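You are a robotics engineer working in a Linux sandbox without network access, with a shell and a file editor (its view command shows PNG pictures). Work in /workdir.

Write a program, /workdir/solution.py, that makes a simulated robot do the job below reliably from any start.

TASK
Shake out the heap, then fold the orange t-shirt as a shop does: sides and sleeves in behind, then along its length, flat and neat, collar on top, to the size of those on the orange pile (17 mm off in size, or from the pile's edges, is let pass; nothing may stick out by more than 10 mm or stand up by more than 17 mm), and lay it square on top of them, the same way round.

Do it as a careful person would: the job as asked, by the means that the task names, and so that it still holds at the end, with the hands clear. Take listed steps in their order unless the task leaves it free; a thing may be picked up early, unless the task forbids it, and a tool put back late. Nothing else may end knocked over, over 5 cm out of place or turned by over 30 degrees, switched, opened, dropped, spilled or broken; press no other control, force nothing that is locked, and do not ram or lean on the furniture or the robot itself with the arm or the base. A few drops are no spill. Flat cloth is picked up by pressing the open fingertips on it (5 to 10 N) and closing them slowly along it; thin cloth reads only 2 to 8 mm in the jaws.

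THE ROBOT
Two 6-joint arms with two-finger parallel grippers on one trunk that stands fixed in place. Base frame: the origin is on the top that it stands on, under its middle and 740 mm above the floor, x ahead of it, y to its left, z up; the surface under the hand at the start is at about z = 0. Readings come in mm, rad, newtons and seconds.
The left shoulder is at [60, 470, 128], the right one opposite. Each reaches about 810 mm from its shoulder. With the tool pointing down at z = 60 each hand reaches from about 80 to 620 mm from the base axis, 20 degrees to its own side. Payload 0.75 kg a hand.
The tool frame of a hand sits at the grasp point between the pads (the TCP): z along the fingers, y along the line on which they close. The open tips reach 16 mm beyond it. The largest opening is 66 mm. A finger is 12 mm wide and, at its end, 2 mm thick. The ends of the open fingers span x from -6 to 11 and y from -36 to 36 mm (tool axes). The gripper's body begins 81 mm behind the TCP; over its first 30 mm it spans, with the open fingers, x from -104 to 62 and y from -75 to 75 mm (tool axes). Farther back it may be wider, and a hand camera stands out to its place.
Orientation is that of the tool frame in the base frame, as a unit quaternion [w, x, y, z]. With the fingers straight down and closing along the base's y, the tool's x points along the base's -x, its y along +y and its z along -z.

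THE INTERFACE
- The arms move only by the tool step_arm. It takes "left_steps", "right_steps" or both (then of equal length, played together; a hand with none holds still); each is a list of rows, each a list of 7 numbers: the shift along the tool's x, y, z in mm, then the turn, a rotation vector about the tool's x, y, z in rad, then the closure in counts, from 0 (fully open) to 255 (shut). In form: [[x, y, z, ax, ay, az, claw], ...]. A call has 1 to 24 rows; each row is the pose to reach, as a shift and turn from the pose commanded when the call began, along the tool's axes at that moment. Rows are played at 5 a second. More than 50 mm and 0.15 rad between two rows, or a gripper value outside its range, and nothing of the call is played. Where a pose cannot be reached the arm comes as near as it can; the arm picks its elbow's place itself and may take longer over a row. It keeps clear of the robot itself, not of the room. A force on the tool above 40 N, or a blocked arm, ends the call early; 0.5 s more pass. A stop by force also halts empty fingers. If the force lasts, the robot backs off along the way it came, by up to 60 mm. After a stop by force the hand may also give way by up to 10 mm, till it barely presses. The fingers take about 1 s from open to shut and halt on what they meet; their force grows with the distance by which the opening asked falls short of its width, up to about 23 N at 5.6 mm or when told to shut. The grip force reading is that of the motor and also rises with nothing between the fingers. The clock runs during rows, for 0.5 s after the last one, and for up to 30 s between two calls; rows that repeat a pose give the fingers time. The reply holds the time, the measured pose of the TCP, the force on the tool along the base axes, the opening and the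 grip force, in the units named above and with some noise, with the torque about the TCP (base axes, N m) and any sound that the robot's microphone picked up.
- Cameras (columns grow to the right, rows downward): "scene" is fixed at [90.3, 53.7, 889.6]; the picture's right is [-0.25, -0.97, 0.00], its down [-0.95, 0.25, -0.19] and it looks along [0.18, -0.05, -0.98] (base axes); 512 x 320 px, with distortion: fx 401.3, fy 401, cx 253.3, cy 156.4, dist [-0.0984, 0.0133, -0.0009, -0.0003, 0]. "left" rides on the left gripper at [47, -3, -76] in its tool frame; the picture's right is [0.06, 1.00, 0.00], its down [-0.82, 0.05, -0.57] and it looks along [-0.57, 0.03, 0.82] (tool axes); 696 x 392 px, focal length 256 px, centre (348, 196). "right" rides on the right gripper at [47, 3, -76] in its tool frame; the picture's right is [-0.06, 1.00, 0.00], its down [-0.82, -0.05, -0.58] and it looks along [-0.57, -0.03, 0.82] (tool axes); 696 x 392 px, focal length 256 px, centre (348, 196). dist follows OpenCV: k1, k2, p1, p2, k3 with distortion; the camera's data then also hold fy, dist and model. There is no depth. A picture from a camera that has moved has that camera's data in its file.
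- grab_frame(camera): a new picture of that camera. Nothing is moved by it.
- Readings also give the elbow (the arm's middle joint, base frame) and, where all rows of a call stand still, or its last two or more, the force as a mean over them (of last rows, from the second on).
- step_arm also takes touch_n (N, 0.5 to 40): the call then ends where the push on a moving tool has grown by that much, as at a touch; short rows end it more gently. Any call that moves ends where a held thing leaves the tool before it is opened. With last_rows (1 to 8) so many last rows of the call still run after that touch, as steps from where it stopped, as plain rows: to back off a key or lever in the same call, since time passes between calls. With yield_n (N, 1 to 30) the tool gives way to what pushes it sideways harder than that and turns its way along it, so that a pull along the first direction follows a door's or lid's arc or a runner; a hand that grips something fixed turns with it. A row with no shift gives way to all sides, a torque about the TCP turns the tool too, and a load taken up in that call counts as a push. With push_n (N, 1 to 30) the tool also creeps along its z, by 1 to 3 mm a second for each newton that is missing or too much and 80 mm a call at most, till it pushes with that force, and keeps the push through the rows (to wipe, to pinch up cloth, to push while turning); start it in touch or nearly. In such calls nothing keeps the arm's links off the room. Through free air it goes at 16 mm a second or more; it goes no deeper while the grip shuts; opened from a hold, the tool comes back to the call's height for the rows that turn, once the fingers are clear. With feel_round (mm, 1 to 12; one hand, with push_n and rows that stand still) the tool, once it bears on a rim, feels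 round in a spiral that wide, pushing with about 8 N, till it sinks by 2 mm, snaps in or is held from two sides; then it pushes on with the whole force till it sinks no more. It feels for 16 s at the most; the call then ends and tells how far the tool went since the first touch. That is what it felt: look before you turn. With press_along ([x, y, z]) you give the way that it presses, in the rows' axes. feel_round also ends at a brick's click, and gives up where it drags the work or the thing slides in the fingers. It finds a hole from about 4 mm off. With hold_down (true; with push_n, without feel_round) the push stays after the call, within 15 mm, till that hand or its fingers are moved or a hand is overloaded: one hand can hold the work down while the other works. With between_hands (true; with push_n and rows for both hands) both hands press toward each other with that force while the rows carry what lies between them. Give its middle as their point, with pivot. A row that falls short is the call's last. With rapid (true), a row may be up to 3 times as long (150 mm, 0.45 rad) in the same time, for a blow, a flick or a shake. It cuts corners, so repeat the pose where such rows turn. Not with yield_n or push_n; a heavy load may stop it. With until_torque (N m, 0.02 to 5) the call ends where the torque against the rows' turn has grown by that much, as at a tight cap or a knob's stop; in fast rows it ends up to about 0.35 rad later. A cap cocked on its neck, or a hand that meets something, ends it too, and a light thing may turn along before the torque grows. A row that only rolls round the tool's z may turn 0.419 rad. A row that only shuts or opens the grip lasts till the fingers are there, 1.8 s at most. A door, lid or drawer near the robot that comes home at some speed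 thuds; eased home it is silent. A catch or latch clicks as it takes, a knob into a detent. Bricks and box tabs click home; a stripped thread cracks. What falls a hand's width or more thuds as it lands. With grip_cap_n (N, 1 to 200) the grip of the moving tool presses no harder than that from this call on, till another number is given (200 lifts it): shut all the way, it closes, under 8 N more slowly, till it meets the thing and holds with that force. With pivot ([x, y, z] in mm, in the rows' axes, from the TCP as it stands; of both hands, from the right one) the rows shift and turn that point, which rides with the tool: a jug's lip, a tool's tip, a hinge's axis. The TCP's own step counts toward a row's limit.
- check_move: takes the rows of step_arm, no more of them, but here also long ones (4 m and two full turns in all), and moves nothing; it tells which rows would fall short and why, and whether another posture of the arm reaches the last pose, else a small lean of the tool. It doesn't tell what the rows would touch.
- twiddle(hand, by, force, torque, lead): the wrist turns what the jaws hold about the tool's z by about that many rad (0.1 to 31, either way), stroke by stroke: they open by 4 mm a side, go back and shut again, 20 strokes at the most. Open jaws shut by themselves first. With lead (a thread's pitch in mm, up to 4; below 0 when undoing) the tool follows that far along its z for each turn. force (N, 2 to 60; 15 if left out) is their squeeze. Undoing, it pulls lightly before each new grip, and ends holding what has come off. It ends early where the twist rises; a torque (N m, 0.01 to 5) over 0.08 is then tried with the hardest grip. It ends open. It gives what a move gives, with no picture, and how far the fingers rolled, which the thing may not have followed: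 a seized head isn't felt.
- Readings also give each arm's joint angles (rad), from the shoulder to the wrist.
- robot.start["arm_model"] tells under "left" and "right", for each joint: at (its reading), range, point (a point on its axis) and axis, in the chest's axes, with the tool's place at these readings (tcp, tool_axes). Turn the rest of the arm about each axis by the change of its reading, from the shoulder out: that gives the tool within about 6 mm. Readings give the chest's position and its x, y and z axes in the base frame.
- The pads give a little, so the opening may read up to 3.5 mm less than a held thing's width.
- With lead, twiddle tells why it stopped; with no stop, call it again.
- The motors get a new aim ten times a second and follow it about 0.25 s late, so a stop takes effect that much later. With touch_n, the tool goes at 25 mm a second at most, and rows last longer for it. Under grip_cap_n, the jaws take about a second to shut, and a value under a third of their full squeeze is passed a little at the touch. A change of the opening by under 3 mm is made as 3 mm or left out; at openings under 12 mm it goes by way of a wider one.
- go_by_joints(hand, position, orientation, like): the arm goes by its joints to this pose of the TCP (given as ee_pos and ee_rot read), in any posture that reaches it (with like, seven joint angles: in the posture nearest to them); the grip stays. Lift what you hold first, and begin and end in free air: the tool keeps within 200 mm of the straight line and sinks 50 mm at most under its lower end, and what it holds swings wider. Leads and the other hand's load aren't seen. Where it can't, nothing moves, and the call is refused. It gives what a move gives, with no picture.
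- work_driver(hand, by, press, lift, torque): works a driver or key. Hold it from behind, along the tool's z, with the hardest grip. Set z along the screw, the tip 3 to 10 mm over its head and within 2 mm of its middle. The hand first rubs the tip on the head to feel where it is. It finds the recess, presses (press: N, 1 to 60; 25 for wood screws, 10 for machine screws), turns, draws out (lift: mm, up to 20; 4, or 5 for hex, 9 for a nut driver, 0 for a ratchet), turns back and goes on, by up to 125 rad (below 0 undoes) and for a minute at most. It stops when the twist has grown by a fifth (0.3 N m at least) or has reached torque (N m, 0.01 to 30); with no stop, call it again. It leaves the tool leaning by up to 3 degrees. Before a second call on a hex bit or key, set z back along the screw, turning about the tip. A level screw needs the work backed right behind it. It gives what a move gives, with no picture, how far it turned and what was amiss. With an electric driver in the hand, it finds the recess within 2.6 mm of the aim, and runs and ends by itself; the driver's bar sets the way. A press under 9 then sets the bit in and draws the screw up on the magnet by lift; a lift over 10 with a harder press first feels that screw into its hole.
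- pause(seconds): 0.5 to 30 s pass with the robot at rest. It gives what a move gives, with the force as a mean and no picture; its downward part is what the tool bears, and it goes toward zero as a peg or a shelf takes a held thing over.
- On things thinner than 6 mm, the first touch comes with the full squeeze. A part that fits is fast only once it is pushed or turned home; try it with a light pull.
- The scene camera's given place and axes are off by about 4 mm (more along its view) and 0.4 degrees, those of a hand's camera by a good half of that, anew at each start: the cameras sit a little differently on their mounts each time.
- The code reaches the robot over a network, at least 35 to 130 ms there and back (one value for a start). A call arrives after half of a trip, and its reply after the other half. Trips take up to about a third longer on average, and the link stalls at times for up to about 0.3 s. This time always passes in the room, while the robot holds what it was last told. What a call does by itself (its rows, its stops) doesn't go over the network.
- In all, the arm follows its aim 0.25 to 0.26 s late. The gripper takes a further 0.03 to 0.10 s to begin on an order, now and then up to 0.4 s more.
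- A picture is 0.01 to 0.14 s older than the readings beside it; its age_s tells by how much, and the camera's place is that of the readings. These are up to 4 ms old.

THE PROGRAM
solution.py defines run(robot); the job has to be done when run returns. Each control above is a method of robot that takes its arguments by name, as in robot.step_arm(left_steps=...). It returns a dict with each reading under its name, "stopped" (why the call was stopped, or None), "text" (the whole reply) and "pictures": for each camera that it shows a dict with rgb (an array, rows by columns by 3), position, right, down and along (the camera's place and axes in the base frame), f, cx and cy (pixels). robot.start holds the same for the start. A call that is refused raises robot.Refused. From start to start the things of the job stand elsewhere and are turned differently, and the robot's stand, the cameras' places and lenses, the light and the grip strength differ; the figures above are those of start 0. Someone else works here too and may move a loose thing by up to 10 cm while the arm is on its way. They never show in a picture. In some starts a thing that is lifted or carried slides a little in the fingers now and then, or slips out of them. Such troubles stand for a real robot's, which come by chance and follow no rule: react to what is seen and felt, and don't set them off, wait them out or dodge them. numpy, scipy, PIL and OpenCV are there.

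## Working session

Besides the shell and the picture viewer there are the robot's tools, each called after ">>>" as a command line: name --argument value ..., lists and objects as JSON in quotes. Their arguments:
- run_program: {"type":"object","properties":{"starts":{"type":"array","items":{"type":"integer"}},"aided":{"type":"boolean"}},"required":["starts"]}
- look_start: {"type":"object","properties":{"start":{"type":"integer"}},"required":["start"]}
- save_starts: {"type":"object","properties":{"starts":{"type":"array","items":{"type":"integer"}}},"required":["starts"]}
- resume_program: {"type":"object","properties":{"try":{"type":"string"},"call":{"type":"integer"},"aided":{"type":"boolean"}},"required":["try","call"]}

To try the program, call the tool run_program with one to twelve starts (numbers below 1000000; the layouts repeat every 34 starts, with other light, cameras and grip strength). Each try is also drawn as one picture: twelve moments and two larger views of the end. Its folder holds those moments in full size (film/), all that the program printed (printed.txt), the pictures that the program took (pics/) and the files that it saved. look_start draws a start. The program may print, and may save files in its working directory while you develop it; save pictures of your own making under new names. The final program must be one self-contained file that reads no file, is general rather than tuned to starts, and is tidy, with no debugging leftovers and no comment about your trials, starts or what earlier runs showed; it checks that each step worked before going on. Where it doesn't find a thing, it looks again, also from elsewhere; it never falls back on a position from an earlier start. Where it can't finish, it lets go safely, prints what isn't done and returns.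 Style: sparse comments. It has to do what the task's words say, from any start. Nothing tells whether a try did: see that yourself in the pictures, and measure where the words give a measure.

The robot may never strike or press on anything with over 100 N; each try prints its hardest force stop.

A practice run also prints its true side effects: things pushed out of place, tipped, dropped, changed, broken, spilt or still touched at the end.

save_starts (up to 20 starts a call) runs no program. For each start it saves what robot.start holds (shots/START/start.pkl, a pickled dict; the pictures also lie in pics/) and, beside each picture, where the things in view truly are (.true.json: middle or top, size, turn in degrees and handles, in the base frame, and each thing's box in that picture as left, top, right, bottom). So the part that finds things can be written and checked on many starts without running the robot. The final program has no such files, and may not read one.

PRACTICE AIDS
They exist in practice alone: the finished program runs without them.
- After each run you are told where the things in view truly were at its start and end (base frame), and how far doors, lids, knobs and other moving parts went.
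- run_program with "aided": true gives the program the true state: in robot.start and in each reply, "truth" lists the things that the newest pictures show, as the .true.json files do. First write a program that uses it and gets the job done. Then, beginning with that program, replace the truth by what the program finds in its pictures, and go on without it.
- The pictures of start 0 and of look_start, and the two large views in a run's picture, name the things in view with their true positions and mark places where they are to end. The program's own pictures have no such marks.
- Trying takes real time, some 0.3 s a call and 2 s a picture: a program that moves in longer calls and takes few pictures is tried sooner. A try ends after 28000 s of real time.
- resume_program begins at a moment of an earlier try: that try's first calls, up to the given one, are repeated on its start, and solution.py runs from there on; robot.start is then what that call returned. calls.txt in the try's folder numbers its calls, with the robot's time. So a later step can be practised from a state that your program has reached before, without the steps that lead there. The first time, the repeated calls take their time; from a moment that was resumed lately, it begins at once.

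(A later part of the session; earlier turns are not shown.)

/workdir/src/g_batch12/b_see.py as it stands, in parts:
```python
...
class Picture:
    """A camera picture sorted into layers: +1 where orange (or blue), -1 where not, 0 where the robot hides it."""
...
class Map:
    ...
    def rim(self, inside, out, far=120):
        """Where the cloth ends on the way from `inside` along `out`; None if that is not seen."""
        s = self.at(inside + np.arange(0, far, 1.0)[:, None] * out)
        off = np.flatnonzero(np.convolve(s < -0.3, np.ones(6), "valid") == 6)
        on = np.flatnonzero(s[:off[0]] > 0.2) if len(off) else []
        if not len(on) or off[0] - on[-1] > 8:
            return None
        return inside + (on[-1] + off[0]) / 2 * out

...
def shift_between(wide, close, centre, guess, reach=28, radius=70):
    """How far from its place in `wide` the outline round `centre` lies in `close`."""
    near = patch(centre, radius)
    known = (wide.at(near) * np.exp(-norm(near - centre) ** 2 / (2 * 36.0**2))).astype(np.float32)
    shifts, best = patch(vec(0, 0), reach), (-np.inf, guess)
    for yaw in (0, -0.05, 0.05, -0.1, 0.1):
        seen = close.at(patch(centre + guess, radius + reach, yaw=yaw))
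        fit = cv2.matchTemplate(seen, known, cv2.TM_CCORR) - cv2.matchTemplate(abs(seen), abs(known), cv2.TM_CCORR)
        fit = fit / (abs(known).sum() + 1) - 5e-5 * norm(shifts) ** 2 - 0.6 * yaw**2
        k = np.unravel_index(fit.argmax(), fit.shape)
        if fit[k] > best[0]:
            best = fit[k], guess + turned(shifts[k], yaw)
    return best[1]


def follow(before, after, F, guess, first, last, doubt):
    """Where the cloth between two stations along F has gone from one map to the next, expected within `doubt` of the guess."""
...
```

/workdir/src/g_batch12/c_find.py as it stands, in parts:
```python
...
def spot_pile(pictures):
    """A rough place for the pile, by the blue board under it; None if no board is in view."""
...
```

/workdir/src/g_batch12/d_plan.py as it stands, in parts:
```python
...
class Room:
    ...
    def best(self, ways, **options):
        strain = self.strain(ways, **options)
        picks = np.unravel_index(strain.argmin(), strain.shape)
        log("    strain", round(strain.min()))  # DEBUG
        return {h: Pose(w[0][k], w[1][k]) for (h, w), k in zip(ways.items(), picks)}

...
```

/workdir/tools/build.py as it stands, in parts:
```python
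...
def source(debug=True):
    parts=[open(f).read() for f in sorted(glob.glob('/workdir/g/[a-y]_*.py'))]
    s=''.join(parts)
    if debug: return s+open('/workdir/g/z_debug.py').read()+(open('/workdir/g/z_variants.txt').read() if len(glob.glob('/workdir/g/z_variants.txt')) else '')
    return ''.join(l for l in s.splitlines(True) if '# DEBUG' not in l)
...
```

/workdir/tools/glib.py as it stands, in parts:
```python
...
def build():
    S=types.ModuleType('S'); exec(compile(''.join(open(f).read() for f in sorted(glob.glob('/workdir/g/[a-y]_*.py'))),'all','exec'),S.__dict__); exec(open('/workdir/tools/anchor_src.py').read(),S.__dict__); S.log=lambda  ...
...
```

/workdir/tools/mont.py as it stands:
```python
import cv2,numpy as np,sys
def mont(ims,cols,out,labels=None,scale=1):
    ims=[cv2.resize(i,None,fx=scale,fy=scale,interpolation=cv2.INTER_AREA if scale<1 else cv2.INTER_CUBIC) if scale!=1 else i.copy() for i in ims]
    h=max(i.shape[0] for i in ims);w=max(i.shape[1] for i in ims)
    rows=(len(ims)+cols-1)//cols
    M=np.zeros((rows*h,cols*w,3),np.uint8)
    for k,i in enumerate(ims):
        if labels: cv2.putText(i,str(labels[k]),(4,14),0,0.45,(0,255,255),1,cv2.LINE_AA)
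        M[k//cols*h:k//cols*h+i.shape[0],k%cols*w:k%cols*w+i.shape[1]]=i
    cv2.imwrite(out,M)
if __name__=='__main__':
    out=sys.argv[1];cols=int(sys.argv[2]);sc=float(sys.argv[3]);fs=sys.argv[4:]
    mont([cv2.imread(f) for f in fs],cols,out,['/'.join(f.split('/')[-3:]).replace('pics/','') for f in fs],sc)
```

View /workdir/view/a.png

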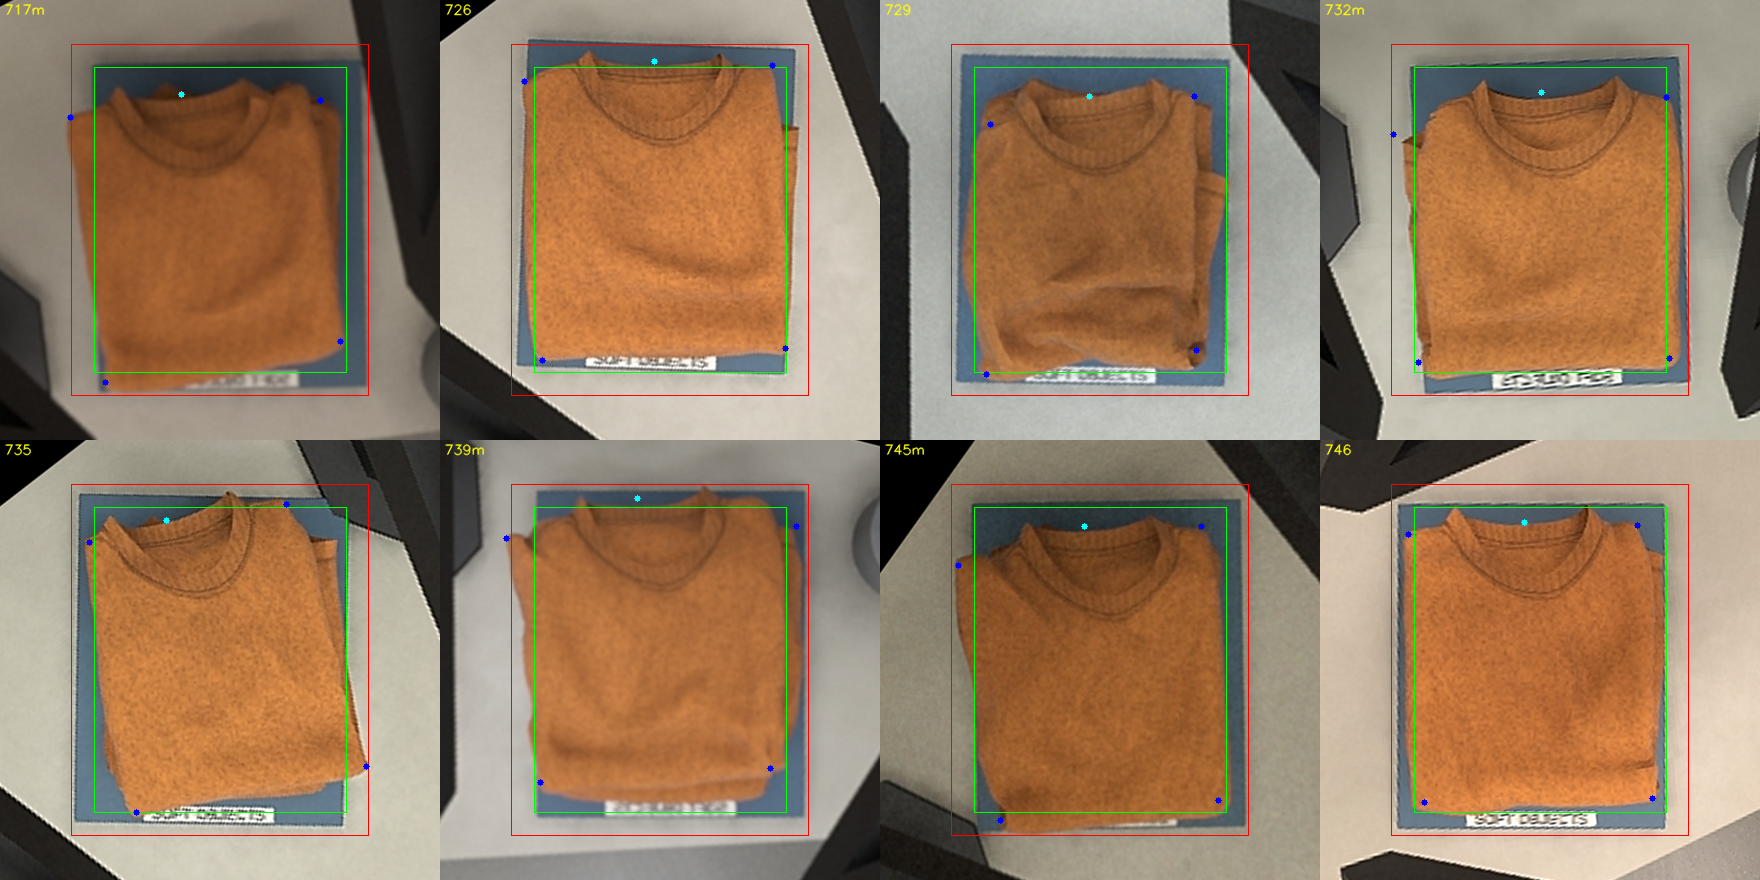

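```bash
cd /workdir && cut -c1-200 runs/038_start738/log.txt | head -60; ls runs/038_start738/pics | head -20
```

```text
VAR {'width': 56, 'inset': 17, 'open': 28, 'free': 36, 'cuff': 10, 'sleeve': (26, 12), 'roll': 26, 'arc': 1.5, 'crab': 0.35, 'tight': 800, 'low': 120, 'bias': (14, -1.5), 'twist': 0.045, 'mid': 58, 'a
[t=2.6 r=2] 9r  | l [300,530,250] e[2,-1,-2] op 66.1 F[6,0,3] | r [300,-530,250] e[2,1,-2] op 66.1 F[6,0,4]
    truth [[76,49,1],[149,58,1],[206,-45,1],[100,131,1],[240,32,5]] open 0.21 top 111.0
    strain 4
[t=6.0 r=7] 11r  | l [324,522,362] e[3,-3,-3] op 66.1 F[4,-3,4]
    truth [[76,-49,1],[149,-58,1],[206,45,1],[100,-131,1],[240,-32,5]] open 0.21 top 111.0
TROUBLE the pile is not to be seen
[t=7.2 r=9] 2r  | l [324,522,365] e[3,-3,-5] op 66.1 F[3,0,-1] | r [300,-530,253] e[0,0,-5] op 66.1 F[0,1,-4]
    truth [[76,-49,1],[149,-58,1],[206,45,1],[100,-131,1],[240,-32,5]] open 0.21 top 111.0
[t=8.5 r=10] 3r  | l [324,522,455] e[-1,0,-1] op 66.1 F[-3,3,-6] | r [300,-530,343] e[-2,-1,-3] op 66.1 F[-4,2,-6]
    truth [[76,-49,1],[149,-58,1],[206,45,1],[100,-131,1],[240,-32,5]] open 0.21 top 111.0
[t=11.7 r=13] 12r  | l [300,530,250] e[2,1,-1] op 66.1 F[5,0,4] | r [300,-530,250] e[2,-1,-1] op 66.1 F[7,-1,3]
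    truth [[76,-49,1],[149,-58,1],[206,45,1],[100,-131,1],[240,-32,5]] open 0.21 top 111.0
    strain 0
[t=17.6 r=20] 24r  | l [44,774,306] e[0,-1,-5] op 66.1 F[2,-6,-6]
    truth [[76,-49,1],[149,-58,1],[206,45,1],[100,-131,1],[240,-32,5]] open 0.21 top 111.0
[t=21.9 r=24] 24r  | l [-299,520,362] e[48,114,-28] op 66.1 F[-7,0,4]
    ! right hand out of reach, approached as far as the arm can: row 18 (row 18: joint 1 at its end (1 is at the shoulder); short by 3.0 mm and 0.017 rad)
    truth [[76,-49,1],[149,-58,1],[206,45,1],[100,-131,1],[240,-32,5]] open 0.21 top 111.0
[t=22.7 r=25] 9r  | l [-299,520,362] e[47,113,-27] op 66.1 F[-8,1,5]
    ! right hand out of reach, approached as far as the arm can: row 1 (row 1: joint 1 at its end (1 is at the shoulder); short by 18.0 mm and 0.105 rad)
    truth [[76,-49,1],[149,-58,1],[206,45,1],[100,-131,1],[240,-32,5]] open 0.21 top 111.0
[t=23.6 r=27] 7r  | l [-299,520,362] e[47,114,-27] op 66.1 F[-7,0,4]
    ! right hand out of reach, approached as far as the arm can: row 1 (row 1: joint 1 at its end (1 is at the shoulder); short by 18.0 mm and 0.105 rad)
    truth [[76,-49,1],[149,-58,1],[206,45,1],[100,-131,1],[240,-32,5]] open 0.21 top 111.0
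TROUBLE an arm did not get where it should
[t=24.6 r=28] 2r  | l [-251,634,338] e[0,0,-3] op 66.1 F[1,0,-5] | r [300,-530,253] e[0,-1,-4] op 66.1 F[-1,1,-5]
    truth [[76,-49,1],[149,-58,1],[206,45,1],[100,-131,1],[240,-32,5]] open 0.21 top 111.0
[t=25.9 r=29] 3r  | l [-251,634,428] e[5,-1,4] op 66.1 F[6,0,-8] | r [300,-530,343] e[-2,0,-2] op 66.1 F[-5,0,-6]
    truth [[76,-49,1],[149,-58,1],[206,45,1],[100,-131,1],[240,-32,5]] open 0.21 top 111.0
[t=31.6 r=34] 24r  | l [96,767,339] e[1,6,-8] op 66.1 F[0,6,6] | r [300,-530,296] e[3,0,-2] op 66.1 F[7,-2,6]
    truth [[76,-49,1],[149,-58,1],[206,45,1],[100,-131,1],[240,-32,5]] open 0.21 top 111.0
[t=37.0 r=40] 24r  | l [300,530,250] e[4,5,-12] op 66.1 F[5,0,4] | r [300,-530,250] e[2,0,-2] op 66.1 F[5,-1,4]
    truth [[76,-49,1],[149,-58,1],[206,45,1],[100,-131,1],[240,-32,5]] open 0.21 top 111.0
    strain 4
[t=40.2 r=44] 11r  | l [324,520,362] e[9,1,-14] op 66.1 F[6,-3,3]
    truth [[76,-49,1],[149,-58,1],[206,45,1],[100,-131,1],[240,-32,5]] open 0.21 top 111.0
TROUBLE the pile is not to be seen
[t=41.5 r=47] 2r  | l [324,520,365] e[9,1,-17] op 66.1 F[0,1,-4] | r [300,-530,253] e[1,0,-5] op 66.1 F[0,0,-4]
    truth [[76,-49,1],[149,-58,1],[206,45,1],[100,-131,1],[240,-32,5]] open 0.21 top 111.0
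[t=42.8 r=48] 3r  | l [324,520,455] e[11,2,-12] op 66.1 F[-4,2,-6] | r [300,-530,343] e[1,0,-2] op 66.1 F[-5,0,-6]
    truth [[76,-49,1],[149,-58,1],[206,45,1],[100,-131,1],[240,-32,5]] open 0.21 top 111.0
[t=46.0 r=52] 12r  | l [300,530,250] e[4,6,-11] op 66.1 F[5,2,3] | r [300,-530,250] e[2,-1,-1] op 66.1 F[6,-2,4]
    truth [[76,-49,1],[149,-58,1],[206,45,1],[100,-131,1],[240,-32,5]] open 0.21 top 111.0
    strain 6
[t=50.7 r=58] 18r  | l [455,510,362] e[11,3,-24] op 66.1 F[7,-2,4]
    truth [[76,-49,1],[149,-58,1],[206,45,1],[100,-131,1],[240,-32,5]] open 0.21 top 111.0
TROUBLE the pile is not to be seen
[t=51.9 r=60] 2r  | l [455,510,365] e[11,3,-27] op 66.1 F[1,0,-3] | r [300,-530,253] e[1,-1,-4] op 66.1 F[0,1,-4]
    truth [[76,-49,1],[149,-58,1],[206,45,1],[100,-131,1],[240,-32,5]] open 0.21 top 111.0
[t=53.2 r=62] 3r  | l [455,510,455] e[9,3,-17] op 66.1 F[-5,2,-7] | r [300,-530,343] e[-1,0,0] op 66.1 F[-5,1,-8]
    truth [[76,-49,1],[149,-58,1],[206,45,1],[100,-131,1],[240,-32,5]] open 0.21 top 111.0
[t=57.2 r=66] 16r  | l [300,530,250] e[5,5,-12] op 66.1 F[6,1,4] | r [300,-530,250] e[2,-1,-1] op 66.1 F[6,-1,4]
    truth [[76,-49,1],[149,-58,1],[206,45,1],[100,-131,1],[240,-32,5]] open 0.21 top 111.0
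    strain 52
[t=61.4 r=72] 16r  | l [476,503,358] e[-12,16,-21] op 65.0 F[-3,0,6]
    TIGHT left -5 row 13 [[476.0, 503.0, 358.0]]
    ! stops so far: 1, the hardest at 44 N
    ! stopped in row 16 (right hand): the force on the tool passed its limit at 44 N (the readings are from after the stop); the commanded pose is now the measured one
    truth [[76,-49,1],[149,-58,1],[206,45,1],[100,-131,1],[240,-32,5]] open 0.21 top 111.0
000_left.json
000_left.png
000_right.json
000_right.png
000_scene.json
000_scene.png
002_scene.json
002_scene.png
003_scene.json
003_scene.png
005_right.json
005_right.png
010_scene.json
010_scene.png
011_scene.json
011_scene.png
024_scene.json
024_scene.png
025_scene.json
025_scene.png
```

```bash
cd /workdir && cat tools/fin.py; python3 tools/fin.py '037_*' | cut -c1-200;  python3 tools/fin.py '035_*' | cut -c1-200; python3 tools/fin.py '033_*' | cut -c1-200; grep -n -B3 -A3 "stopped in row" runs/038_start729/log.txt | grep -v truth | cut -c1-220 | head -30; grep -n -B3 -A3 "stopped in row" runs/038_start746/log.txt runs/038_start716/log.txt | grep -v truth | cut -c1-230 | head -40
```

```text
import sys; sys.path.insert(0,'/workdir/tools')
import glib,numpy as np,glob,cv2,json
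from mont import mont
from third import states
S=glib.build();np.set_printoptions(suppress=True,precision=0)
def layout(n):
    A=[]
    for k in glib.SHOTS:
        if k%34==n%34: A+=glib.truth(k)
    for e in glob.glob('/workdir/runs/0[123]*_start*'):
        if int(e.split('start')[-1])%34==n%34 and not any(t['name']=='shirt board' for t in A):
            try: A+=[t for r in glib.data(e)[:30] for t in (r.get('truth') or [])]
            except Exception: pass
    return A
ims=[];lab=[];num=lambda p:int(p.split('/')[-1][:3])
for d in glib.runs(sys.argv[1]):
  T=glib.tags(d);m=glib.mirrored(d);f=np.array([1,-1 if m else 1]);n=int(d.split('start')[-1]);L,D,K=states(d)
  overs=[l.strip() for l in L if l.startswith('over')]
  for j,(k,(_,sp,_)) in enumerate(zip(K.get('end',[]),[x for x in T if x[0]=='end'])):
    A=[t for r in D[:k+1] for t in (r.get('truth') or [])];aided=bool(A)
    if not any(t['name']=='shirt board' for t in A): A=layout(n)+A
    def fr(t):
        a=np.radians(t['yaw']+90);return S.Frame(np.array(t['centre'][:2])*f,a*f[1])
    B=fr([t for t in A if t['name']=='shirt board'][-1]);tops=[t for t in A if t['name'].startswith('folded') and t['centre'][2]>30];top=fr(tops[-1])
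    p=[p for p in sorted(glob.glob(d+'/pics/*_'+('right' if m else 'left')+'.png')) if num(p)<num(sp)][-1]
    P=S.Picture(glib.cam(p,m));x=S.anchor(P,B,S.xyz(B.origin,0))
    r=165;res=0.75;k=np.arange(r,-r,-res);Tt,Sx=np.meshgrid(k,k,indexing='ij');Q=top.at(Sx,Tt)
    uv=S.project(P.cam,np.concatenate([Q,np.full(Q.shape[:-1]+(1,),64.)],-1)).astype(np.float32)
    im=cv2.remap(P.cam['rgb'][...,::-1].copy(),uv,None,cv2.INTER_CUBIC)
    px=lambda s,t:(int((r-s)/res),int((r-t)/res))
    for e,col in ((0,(0,255,0)),(17,(0,0,255))): cv2.rectangle(im,px(94.5+e,114.5+e),px(-94.5-e,-114.5-e),col,1)
    sh=[t for t in A if t['name']=='orange t-shirt'];tr=''
    if aided:
        C=sorted((np.round(top.of(np.array(c[:2])*f)).astype(int).tolist() for c in sh[-1]['corners']),key=lambda p:(p[1]>0,-p[0]))
        for c in C: cv2.circle(im,px(*c),3,(255,0,0),-1)
        N=np.round(top.of(np.array(sh[-1]['neck'][:2])*f));cv2.circle(im,px(*N),3,(255,255,0),-1)
        tr=f"C {C} neck {N} mid {np.round(top.of(np.array(sh[-1]['centre'][:2])*f))} top {sh[-1]['top_z']} pile moved {np.round(fr(tops[0]).of(top.origin))} {round(np.degrees(top.yaw-fr(tops[0]).yaw))}".replace(', ',',')
    o=S.Map([P],64).outline(top.origin,300);s,t=top.of(o)
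    print(n,'m' if m else ' ','l,c,r,f',np.array([s.max()-94.5,t.max()-114.5,-s.min()-94.5,-t.min()-114.5]),overs[j],tr)
    ims.append(im);lab.append(str(n)+('m' if m else ''))
mont(ims,4,'/workdir/view/a.png',lab)
682 m l,c,r,f [ 1. -2. 29.  7.] over [ 2. -4. 26.  7.] C [[96,-92],[-85,-119],[80,94],[-118,79]] neck [-40.  99.] mid [-6. -9.] top 83.0 pile moved [ 1. -2.] 1
686   l,c,r,f [15. -3. -2.  2.] over [12. -8.  0.  6.] C [[99,-106],[-79,-117],[99,98],[-85,86]] neck [ 17. 100.] mid [ 10. -14.] top 89.0 pile moved [-1. -2.] 0
689 m l,c,r,f [ 7. -6. -2.  4.] over [  7. -13. -10.   5.] C [[104,-101],[-66,-116],[92,103],[-81,88]] neck [14. 96.] mid [ 11. -11.] top 86.0 pile moved [ 2. -7.] 2
700   l,c,r,f [ 7.  9. 15. -2.] over [ 1. -2. 14.  3.] C [[93,-95],[-83,-108],[87,108],[-110,92]] neck [-11. 118.] mid [-2. -3.] top 86.0 pile moved [ 1. -9.] 1
704 m l,c,r,f [37. 20. -1.  2.] over [45. 13. -8. 16.] C [[87,-109],[-80,-57],[143,69],[-11,139]] neck [ 70. 108.] mid [33.  5.] top 81.0 pile moved [ 1. -8.] 5
705 m l,c,r,f [21. 21.  2. -9.] over [32.  3. -8. 10.] C [[78,-84],[-79,-62],[116,107],[-55,144]] neck [ 36. 124.] mid [19. 23.] top 86.0 pile moved [  2. -19.] 3
708   l,c,r,f [17. -6. -8.  3.] over [ 10. -14.  -0.  11.] C [[85,-116],[-85,-105],[102,91],[-82,78]] neck [ 33. 100.] mid [ 14. -13.] top 84.0 pile moved [-7. -5.] 1
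709 m l,c,r,f [13. 13. 16. -7.] over [10.  3. 10.  4.] C [[105,-74],[-83,-106],[90,124],[-112,103]] neck [-12. 123.] mid [-1.  8.] top 82.0 pile moved [  0. -13.] 4
649 m l,c,r,f [  3. -13.  14.  12.] over [  5. -10.  14.  12.] C [[87,-117],[-104,-112],[97,64],[-91,91]] neck [-3. 92.] mid [ -8. -21.] top 84.0 pile moved [0. 0.] 0
654 m l,c,r,f [-2. -0. 24.  8.] over [ 1. -1. 20.  8.] C [[92,-99],[-89,-124],[77,100],[-119,81]] neck [-34.  98.] mid [ -9. -12.] top 82.0 pile moved [ 0. -1.] 0
664 m l,c,r,f [ 8.  6.  6. -8.] over [10. -2.  3. -4.] C [[101,-85],[-72,-107],[86,103],[-104,82]] neck [  4. 110.] mid [ 6. -1.] top 90.0 pile moved [ 0. -5.] 0
673 m l,c,r,f [  9. -16.   9.  12.] over [ 13. -15.   6.  11.] C [[90,-115],[-87,-108],[87,91],[-105,71]] neck [43. 92.] mid [ 11. -21.] top 85.0 pile moved [ 0. -1.] 0
616 m l,c,r,f [ 3.  4.  8. -9.] over [  9. -10.  -1.   4.] C [[98,-80],[-79,-103],[79,106],[-98,99]] neck [  2. 105.] mid [ 1. -0.] top 84.0 pile moved [ 11. -25.] 6
623 m l,c,r,f [13. -3. 14.  6.] over [14. -7. 11.  9.] C [[104,-100],[-79,-114],[66,95],[-102,84]] neck [-17. 106.] mid [  4. -13.] top 88.0 pile moved [ 0. -4.] 0
625   l,c,r,f [ 9.  1.  9. -2.] over [10. -3. 10.  6.] C [[94,-101],[-86,-106],[101,99],[-88,95]] neck [  8. 102.] mid [ 3. -9.] top 82.0 pile moved [-0. -4.] 1
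628 m l,c,r,f [12.  3. -3. -5.] over [15.  2. -2.  4.] C [[83,-106],[-90,-101],[95,96],[-71,103]] neck [ 16. 106.] mid [ 6. -9.] top 86.0 pile moved [-1. -5.] -1
638 m l,c,r,f [  3. -10.   5.   7.] over [  3. -12.   0.   8.] C [[95,-111],[-87,-116],[73,88],[-87,92]] neck [ 2. 94.] mid [  2. -16.] top 85.0 pile moved [ 0. -4.] 2
640   l,c,r,f [20. -9. 13. -7.] over [ 15. -12.  18.  -4.] C [[108,-94],[-85,-94],[58,79],[-100,57]] neck [-15.  87.] mid [  5. -28.] top 106.0 pile moved [-1. -0.] 0
642   l,c,r,f [5. 5. 6. 3.] over [-2. -4. 10.  9.] C [[97,-95],[-73,-114],[56,112],[-102,81]] neck [-19. 109.] mid [  8. -10.] top 90.0 pile moved [-1. -3.] 0
645 m l,c,r,f [ 9. -0. -1. -8.] over [15. -3. -5. -3.] C [[94,-93],[-83,-99],[94,100],[-85,100]] neck [  9. 108.] mid [ 7. -1.] top 81.0 pile moved [ 1. -5.] 1
120-[t=110.7 r=829] 5r  | l [154,-13,19] e[16,-33,-7] op 33.6 F[1,3,3] | r [228,-455,11] e[-7,38,2] op 26.1 F[1,-1,7]
121-    ! stops so far: 1, the hardest at 47 N
122:    ! stopped in row 3 (right hand): the force on the tool passed its limit at 47 N (the readings are from after the stop); the commanded pose is now the measured one
124-[t=112.0 r=841] 3r  | l [170,-46,102] e[-1,1,-19] op 33.9 F[0,-1,-4] | r [222,-417,102] e[-3,0,-5] op 34.2 F[1,0,-5]
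125-    ! stops so far: 1, the hardest at 47 N
--
165-[t=139.9 r=1021] 5r  | l [158,-11,10] e[12,-32,1] op 33.1 F[0,2,5] | r [228,-451,10] e[-7,33,3] op 32.2 F[-3,-2,15]
166-    ! stops so far: 2, the hardest at 47 N
167:    ! stopped in row 3 (right hand): the force on the tool passed its limit at 45 N (the readings are from after the stop); the commanded pose is now the measured one
169-[t=141.1 r=1029] 3r  | l [170,-43,101] e[-3,2,-16] op 33.6 F[0,0,-4] | r [222,-418,103] e[-1,1,-7] op 33.9 F[1,-1,-6]
170-    ! stops so far: 2, the hardest at 47 N
runs/038_start746/log.txt-24-[t=26.3 r=78] 17r ['push_n'] | l [26,-105,13] e[0,2,-10] op 15.4 F[0,1,2] | r [141,-284,13] e[-3,-2,-9] op 16.7 F[-3,-2,4]
runs/038_start746/log.txt-25-    TIGHT left -7 row 8 [[26.0, -105.0, 13.0]]
runs/038_start746/log.txt-26-    ! stops so far: 1, the hardest at 55 N
runs/038_start746/log.txt:27:    ! stopped in row 12 (right hand): the force on the tool passed its limit at 55 N (the readings are from after the stop); the commanded pose is now the measured one
runs/038_start746/log.txt-29-[t=27.9 r=101] 2r  | l [27,-104,-3] e[0,-2,6] op 2.7 F[1,4,2] | r [138,-286,-2] e[3,3,5] op 3.8 F[-4,-7,20]
runs/038_start746/log.txt-30-    TIGHT left -12 row 1 [[27.0, -104.0, -3.0]]
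--
runs/038_start746/log.txt-91-    align right [-16.  -3.] rim -1.6
runs/038_start746/log.txt-92-[t=62.5 r=352] 17r ['push_n'] | l [160,-22,13] e[-3,-3,-12] op 10.3 F[1,0,2] | r [221,-292,13] e[-4,-1,-12] op 8.4 F[0,0,4]
runs/038_start746/log.txt-93-    ! stops so far: 2, the hardest at 55 N
runs/038_start746/log.txt:94:    ! stopped in row 13 (right hand): the force on the tool passed its limit at 49 N (the readings are from after the stop); the commanded pose is now the measured one
runs/038_start746/log.txt-96-[t=64.0 r=369] 2r  | l [157,-24,-5] e[1,0,6] op 2.4 F[0,2,5] | r [218,-293,-5] e[3,4,6] op 2.7 F[-2,-2,16]
runs/038_start746/log.txt-97-    ! stops so far: 2, the hardest at 55 N
--
runs/038_start716/log.txt-65-    align right [-1. -2.] rim 0.5
runs/038_start716/log.txt-66-[t=56.3 r=320] 17r ['push_n'] | l [183,-3,13] e[5,1,-11] op 10.6 F[-1,6,0] | r [258,-262,13] e[-1,2,-11] op 8.7 F[0,-2,3]
runs/038_start716/log.txt-67-    ! stops so far: 1, the hardest at 46 N
runs/038_start716/log.txt:68:    ! stopped in row 13 (left hand): the force on the tool passed its limit at 46 N (the readings are from after the stop); the commanded pose is now the measured one
runs/038_start716/log.txt-70-[t=57.3 r=333] 2r  | l [188,-3,-4] e[2,-2,6] op 4.5 F[1,-1,7] | r [258,-260,-4] e[1,2,6] op 2.8 F[-2,-3,13]
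runs/038_start716/log.txt-71-    ! stops so far: 1, the hardest at 46 N
```

```bash
cd /workdir && python3 - <<'E'
import cv2,glob,numpy as np
fs=sorted(glob.glob('runs/038_start738/pics/*.png'));print([f.split('/')[-1] for f in fs])
pick=[f for f in fs if any(k in f for k in ('002_scene','005_right','011_scene'))]+[f for f in fs if 'scene' not in f][3:6]
ims=[cv2.resize(cv2.imread(f),(696,400)) for f in pick]
while len(ims)%3: ims.append(np.zeros_like(ims[0]))
cv2.imwrite('view/b.png',np.vstack([np.hstack(ims[k:k+3]) for k in range(0,len(ims),3)]));print(pick)
E
```

```text
['000_left.png', '000_right.png', '000_scene.png', '002_scene.png', '003_scene.png', '005_right.png', '010_scene.png', '011_scene.png', '024_scene.png', '025_scene.png', '027_right.png', '032_scene.png', '033_scene.png', '035_right.png', '041_scene.png', '042_scene.png', '045_right.png', '051_scene.png', '052_scene.png', '054_right.png', '059_scene.png', '060_scene.png', '062_right.png', '067_scene.png', '068_scene.png', '070_right.png']
['runs/038_start738/pics/002_scene.png', 'runs/038_start738/pics/005_right.png', 'runs/038_start738/pics/011_scene.png', 'runs/038_start738/pics/027_right.png', 'runs/038_start738/pics/035_right.png', 'runs/038_start738/pics/045_right.png']
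```

View /workdir/view/b.png

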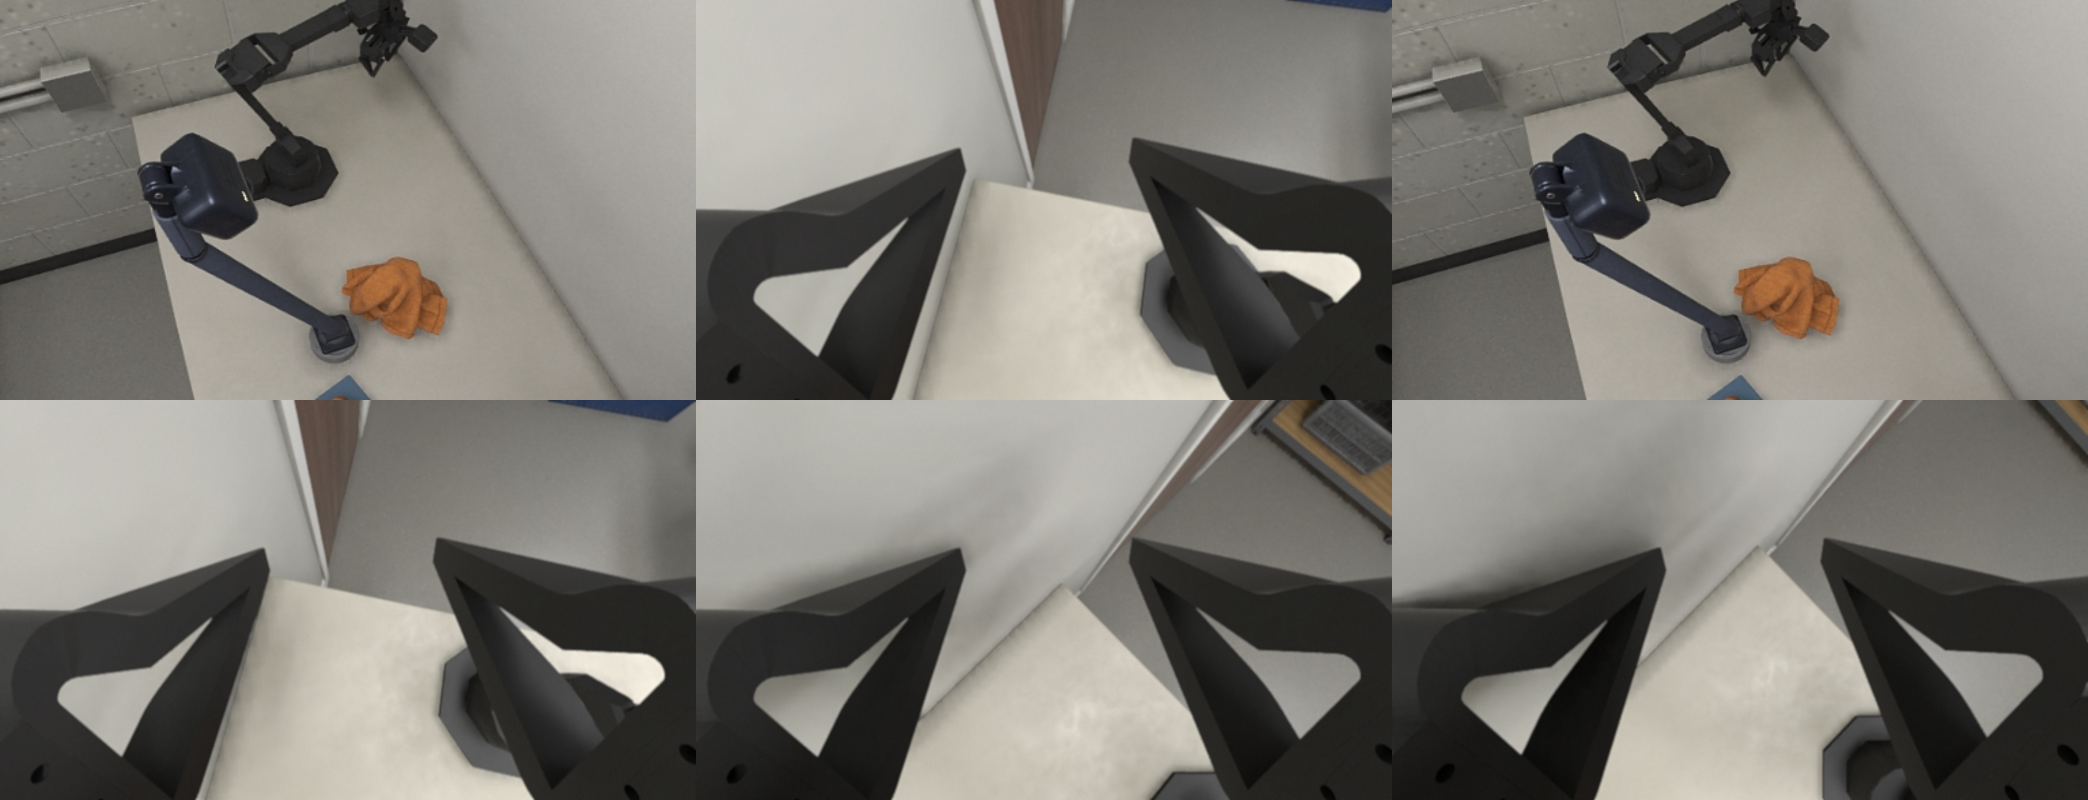

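```bash
cd /workdir && for d in 038_start735 037_start708 033_start640 033_start642 035_start664 035_start667 035_start668 038_start717 038_start745 037_start682 035_start654 038_start739 038_start726 038_start732; do echo "--- $d"; grep -h "^steer\|^last stop\|^tow run\|^over\|^size 2" runs/$d/log.txt | cut -c1-120; done; cat > /tmp/sp.py <<'E'
import sys,pickle,glob; sys.path.insert(0,'/workdir/tools')
import numpy as np,types,build,glib
src=build.source().replace("    return best[1]\n\n\ndef fit_pile","    return best\n\n\ndef fit_pile").replace("< 25:\n        return None","< 25:\n        return (-1,None)")
S=types.ModuleType('S');exec(compile(src,'all','exec'),S.__dict__)
def one(d):
    ps=sorted(glob.glob(d+'/pics/002_scene.png'))
    if not ps: return None
    v,F=S.spot_pile([S.Picture(glib.cam(ps[0],False))])
    hp=[p for p in sorted(glob.glob(d+'/pics/00[4-9]_*.png')) if 'scene' not in p]
    w,G=S.spot_pile([S.Picture(glib.cam(hp[0],False))]) if hp else (0,None)
    return d[-12:],int(d.split('start')[-1])%34,round(float(v),1),F and F.origin.round(),round(float(w)),G and G.origin.round()
from multiprocessing import Pool
with Pool(2) as p: R=[r for r in p.map(one,sorted(glob.glob('/workdir/runs/03[1-8]_*'))) if r]
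for r in sorted(R,key=lambda r:r[2])[:16]: print(r)
print(sorted(r[4] for r in R))
E
OMP_NUM_THREADS=1 python3 /tmp/sp.py
```

```text
--- 038_start735
size 225 178 stray 1 1 [198.  76.] -3.09
last stop 100.0 0.66 32 0.16
tow run 25 lead 140 axle 160.0 via [   0 -120] cost 52 strain 21 askew 0.0 radius 150
steer [156. -57.] front [-39.  -6.] tail 1 sag [-3.  9.] fix [12.  6.  3.]
steer [112. -67.] front [-22.  -3.] tail 15 sag [-4.  9.] fix [16.  8. 10.]
steer [ 95. -65.] front [-21.  -2.] tail 10 sag [-5.  9.] fix [20. 11.  5.]
steer [ 12. -10.] front [-3. -5.] tail 10 sag [-6. 12.] fix [14. 14.  2.]
over [ 2.  5. 14.  3.]
--- 037_start708
size 223 182 stray 3 5 [282.  59.] 3.09
last stop 110.0 0.66
tow run 50 lead 140 axle 160.0 via [-240   60] cost 91 strain 30 askew 0.0 radius 26
steer [171. -82.] front [-31.  -3.] tail -10 sag [-1. 30.] fix [ 9.  0. -3.]
steer [128. -74.] front [-26.  -1.] tail -10 sag [-2.  2.] fix [15. -0. -7.]
steer [103. -70.] front [-10.  -4.] tail 4 sag [-1.  6.] fix [13.  0. -3.]
steer [ 11. -10.] front [-3.  3.] tail -5 sag [1. 8.] fix [ 7. -4. -2.]
over [ 10. -14.  -0.  11.]
--- 033_start640
size 214 188 stray 3 6 [188. 118.] -3.05
last stop 100.0 0.66
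tow run 25 lead 60 axle 160.0 via [-180    0] cost 89 strain 34 askew 0.0 radius 40
steer [160. -47.] front [-47.  -4.] tail 12 sag [-3.  6.] fix [12. -1.  7.]
steer [115. -61.] front [-24.  -4.] tail 15 sag [-5. 13.] fix [18. -3. 14.]
steer [ 96. -64.] front [-18.  -9.] tail 10 sag [-4. 11.] fix [20. -1.  7.]
steer [ 12. -10.] front [ 1. -7.] tail 15 sag [-4.  7.] fix [13. -0.  4.]
over [ 15. -12.  18.  -4.]
--- 033_start642
size 227 177 stray 4 1 [208. -38.] -3.01
last stop 80.0 0.66
tow run 25 lead 140 axle 96.0 via [ -60 -120] cost 113 strain 52 askew 0.0 radius 119
steer [148. -36.] front [-36. -10.] tail 18 sag [ -4. -10.] fix [11.  2. 11.]
steer [100. -52.] front [-13. -10.] tail 13 sag [-5. 10.] fix [11.  5. 20.]
steer [ 82. -51.] front [-13.  -7.] tail 10 sag [-5.  8.] fix [11.  5. 10.]
steer [ 11. -10.] front [ 0. -1.] tail -4 sag [ -5. -10.] fix [4. 2. 5.]
over [-2. -4. 10.  9.]
--- 035_start664
size 219 178 stray 3 2 [238.  56.] 3.13
last stop 0.0 0.66
tow run 125 lead 140 axle 160.0 via [180  60] cost 70 strain 3 askew 0.0 radius 47
steer [100.  -0.] front [-15.   2.] tail 29 sag [ 1. 15.] fix [ 1. -6. 11.]
steer [50. -0.] front [-9. -0.] tail 11 sag [2. 3.] fix [-2. -9. 15.]
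steer [25.  0.] front [1. 2.] tail 10 sag [ 3. -3.] fix [ -9. -13.   8.]
over [10. -2.  3. -4.]
--- 035_start667
--- 035_start668
--- 038_start717
size 228 184 stray 4 1 [247.  43.] -2.9
last stop 0.0 0.66 32 0.0
tow run 25 lead 140 axle 160.0 via [60  0] cost 87 strain 10 askew 0.01 radius 75
steer [ 87. -25.] front [-29.  -6.] tail -15 sag [ 6. 23.] fix [ 7.  7. -4.]
steer [43.  0.] front [-7.  9.] tail 10 sag [4. 3.] fix [ 4.  0. -3.]
steer [25. -0.] front [-6. 10.] tail 4 sag [ 4. -2.] fix [ 0. -6. -2.]
over [24. -8. -5. 14.]
--- 038_start745
size 221 182 stray 3 1 [236.  41.] -2.93
last stop 0.0 0.66 32 0.0
tow run 25 lead 140 axle 160.0 via [  0 -60] cost 83 strain 14 askew 0.0 radius 68
steer [ 73. -26.] front [-22.   1.] tail 4 sag [ 4. 23.] fix [4. 0. 1.]
steer [42. -0.] front [-6.  5.] tail -1 sag [ 6. 30.] fix [ 0. -2. -1.]
steer [25. -0.] front [-4.  5.] tail -2 sag [ 6. 23.] fix [-4. -4. -1.]
over [ 14. -14.  -4.  14.]
--- 037_start682
size 216 187 stray 3 1 [222.  89.] -3.02
last stop 0.0 0.66
tow run 25 lead 140 axle 160.0 via [  60 -120] cost 71 strain 25 askew 0.0 radius 112
steer [ 79. -29.] front [-24.   1.] tail -5 sag [-2. 20.] fix [ 5. -3. -3.]
steer [43. -2.] front [-8. -9.] tail 1 sag [-0. 27.] fix [2. 1. 1.]
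steer [25.  0.] front [-3. -2.] tail 4 sag [ 0. 27.] fix [-4.  0.  1.]
over [ 2. -4. 26.  7.]
--- 035_start654
size 234 187 stray 6 2 [236.  62.] -3.09
last stop 0.0 0.66
tow run 75 lead 140 axle 160.0 via [  60 -180] cost 65 strain 11 askew 0.0 radius 82
steer [93. -3.] front [-11.   7.] tail 21 sag [ 7. 23.] fix [-1. -9.  5.]
steer [50.  0.] front [-11.  -5.] tail 11 sag [8. 6.] fix [-3. -8. 12.]
steer [25.  0.] front [-1.  4.] tail 9 sag [9. 2.] fix [ -9. -14.   6.]
over [ 1. -1. 20.  8.]
--- 038_start739
size 221 188 stray 3 2 [164. 114.] -3.08
last stop 60.0 0.5 58 0.01
tow run 125 lead 140 axle 160.0 via [60  0] cost 77 strain 10 askew 0.0 radius 44
steer [152.  30.] front [-19.  -1.] tail 19 sag [ 2. 14.] fix [2. 1. 8.]
steer [102.  29.] front [-7.  5.] tail 6 sag [ 2. -2.] fix [-1. -2.  8.]
steer [77. 29.] front [-6. -1.] tail -3 sag [3. 2.] fix [-5.  1.  4.]
steer [13.  7.] front [3. 6.] tail 2 sag [ 4. -1.] fix [-14.  -3.   2.]
over [26.  4.  7.  1.]
--- 038_start726
size 225 189 stray 3 2 [299.  49.] 3.03
last stop 0.0 0.66 32 0.0
tow run 75 lead 140 axle 160.0 via [-180    0] cost 110 strain 20 askew 0.0 radius 24
steer [93. -0.] front [-21.  -8.] tail -4 sag [ 6. 12.] fix [3. 8. 2.]
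steer [50. -0.] front [-14.  -0.] tail 3 sag [5. 4.] fix [3. 9. 3.]
steer [25.  0.] front [-9.  3.] tail 2 sag [ 5. -3.] fix [1. 7. 1.]
over [ 8. -4. 10.  3.]
--- 038_start732
size 221 184 stray 4 2 [228.  95.] -2.99
last stop 0.0 0.66 32 0.0
tow run 75 lead 140 axle 160.0 via [  60 -120] cost 62 strain 10 askew 0.0 radius 118
steer [93. -1.] front [-11.  -4.] tail 0 sag [ 3. 16.] fix [-1.  4.  1.]
steer [50. -0.] front [-4. -1.] tail 9 sag [3. 5.] fix [-6.  5.  5.]
steer [25. -0.] front [-4.  5.] tail 3 sag [4. 0.] fix [-11.   3.   3.]
over [ 10. -13.   4.  -2.]
('038_start738', 24, 0.0, array([ 316., -490.]), -1, None)
('038_start735', 21, 251.6, array([286., 386.]), 792, array([310., 362.]))
('035_start664', 18, 342.4, array([  -8., -208.]), 741, array([   4., -202.]))
('037_start704', 24, 477.7, array([ -92., -238.]), 783, array([-104., -244.]))
('035_start668', 22, 520.6, array([334., 134.]), 832, array([322., 128.]))
('038_start729', 15, 571.7, array([250., 194.]), 843, array([250., 176.]))
('038_start736', 22, 572.8, array([322., 122.]), 809, array([316., 134.]))
('031_start590', 12, 586.7, array([322., 242.]), 822, array([328., 242.]))
('035_start678', 32, 587.9, array([346., 158.]), 747, array([346., 146.]))
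('033_start625', 13, 597.5, array([328., 278.]), 864, array([364., 260.]))
('033_start639', 27, 602.7, array([ -68., -226.]), 810, array([ -44., -268.]))
('037_start712', 32, 607.5, array([352., 140.]), 836, array([346., 152.]))
('033_start623', 11, 615.1, array([ 172., -202.]), 830, array([ 178., -190.]))
('031_start579', 1, 630.2, array([346., 284.]), 905, array([340., 296.]))
('037_start705', 25, 643.3, array([ -80., -196.]), 792, array([ -62., -226.]))
('031_start602', 24, 647.6, array([ -98., -232.]), 799, array([-104., -250.]))
[-1, -1, 693, 696, 705, 716, 718, 723, 734, 738, 741, 747, 750, 759, 767, 770, 780, 783, 786, 786, 790, 792, 792, 793, 797, 797, 799, 799, 799, 800, 803, 807, 809, 810, 815, 817, 822, 830, 832, 832, 836, 839, 843, 847, 847, 848, 852, 854, 856, 862, 863, 864, 865, 871, 875, 879, 881, 892, 905, 913]
```

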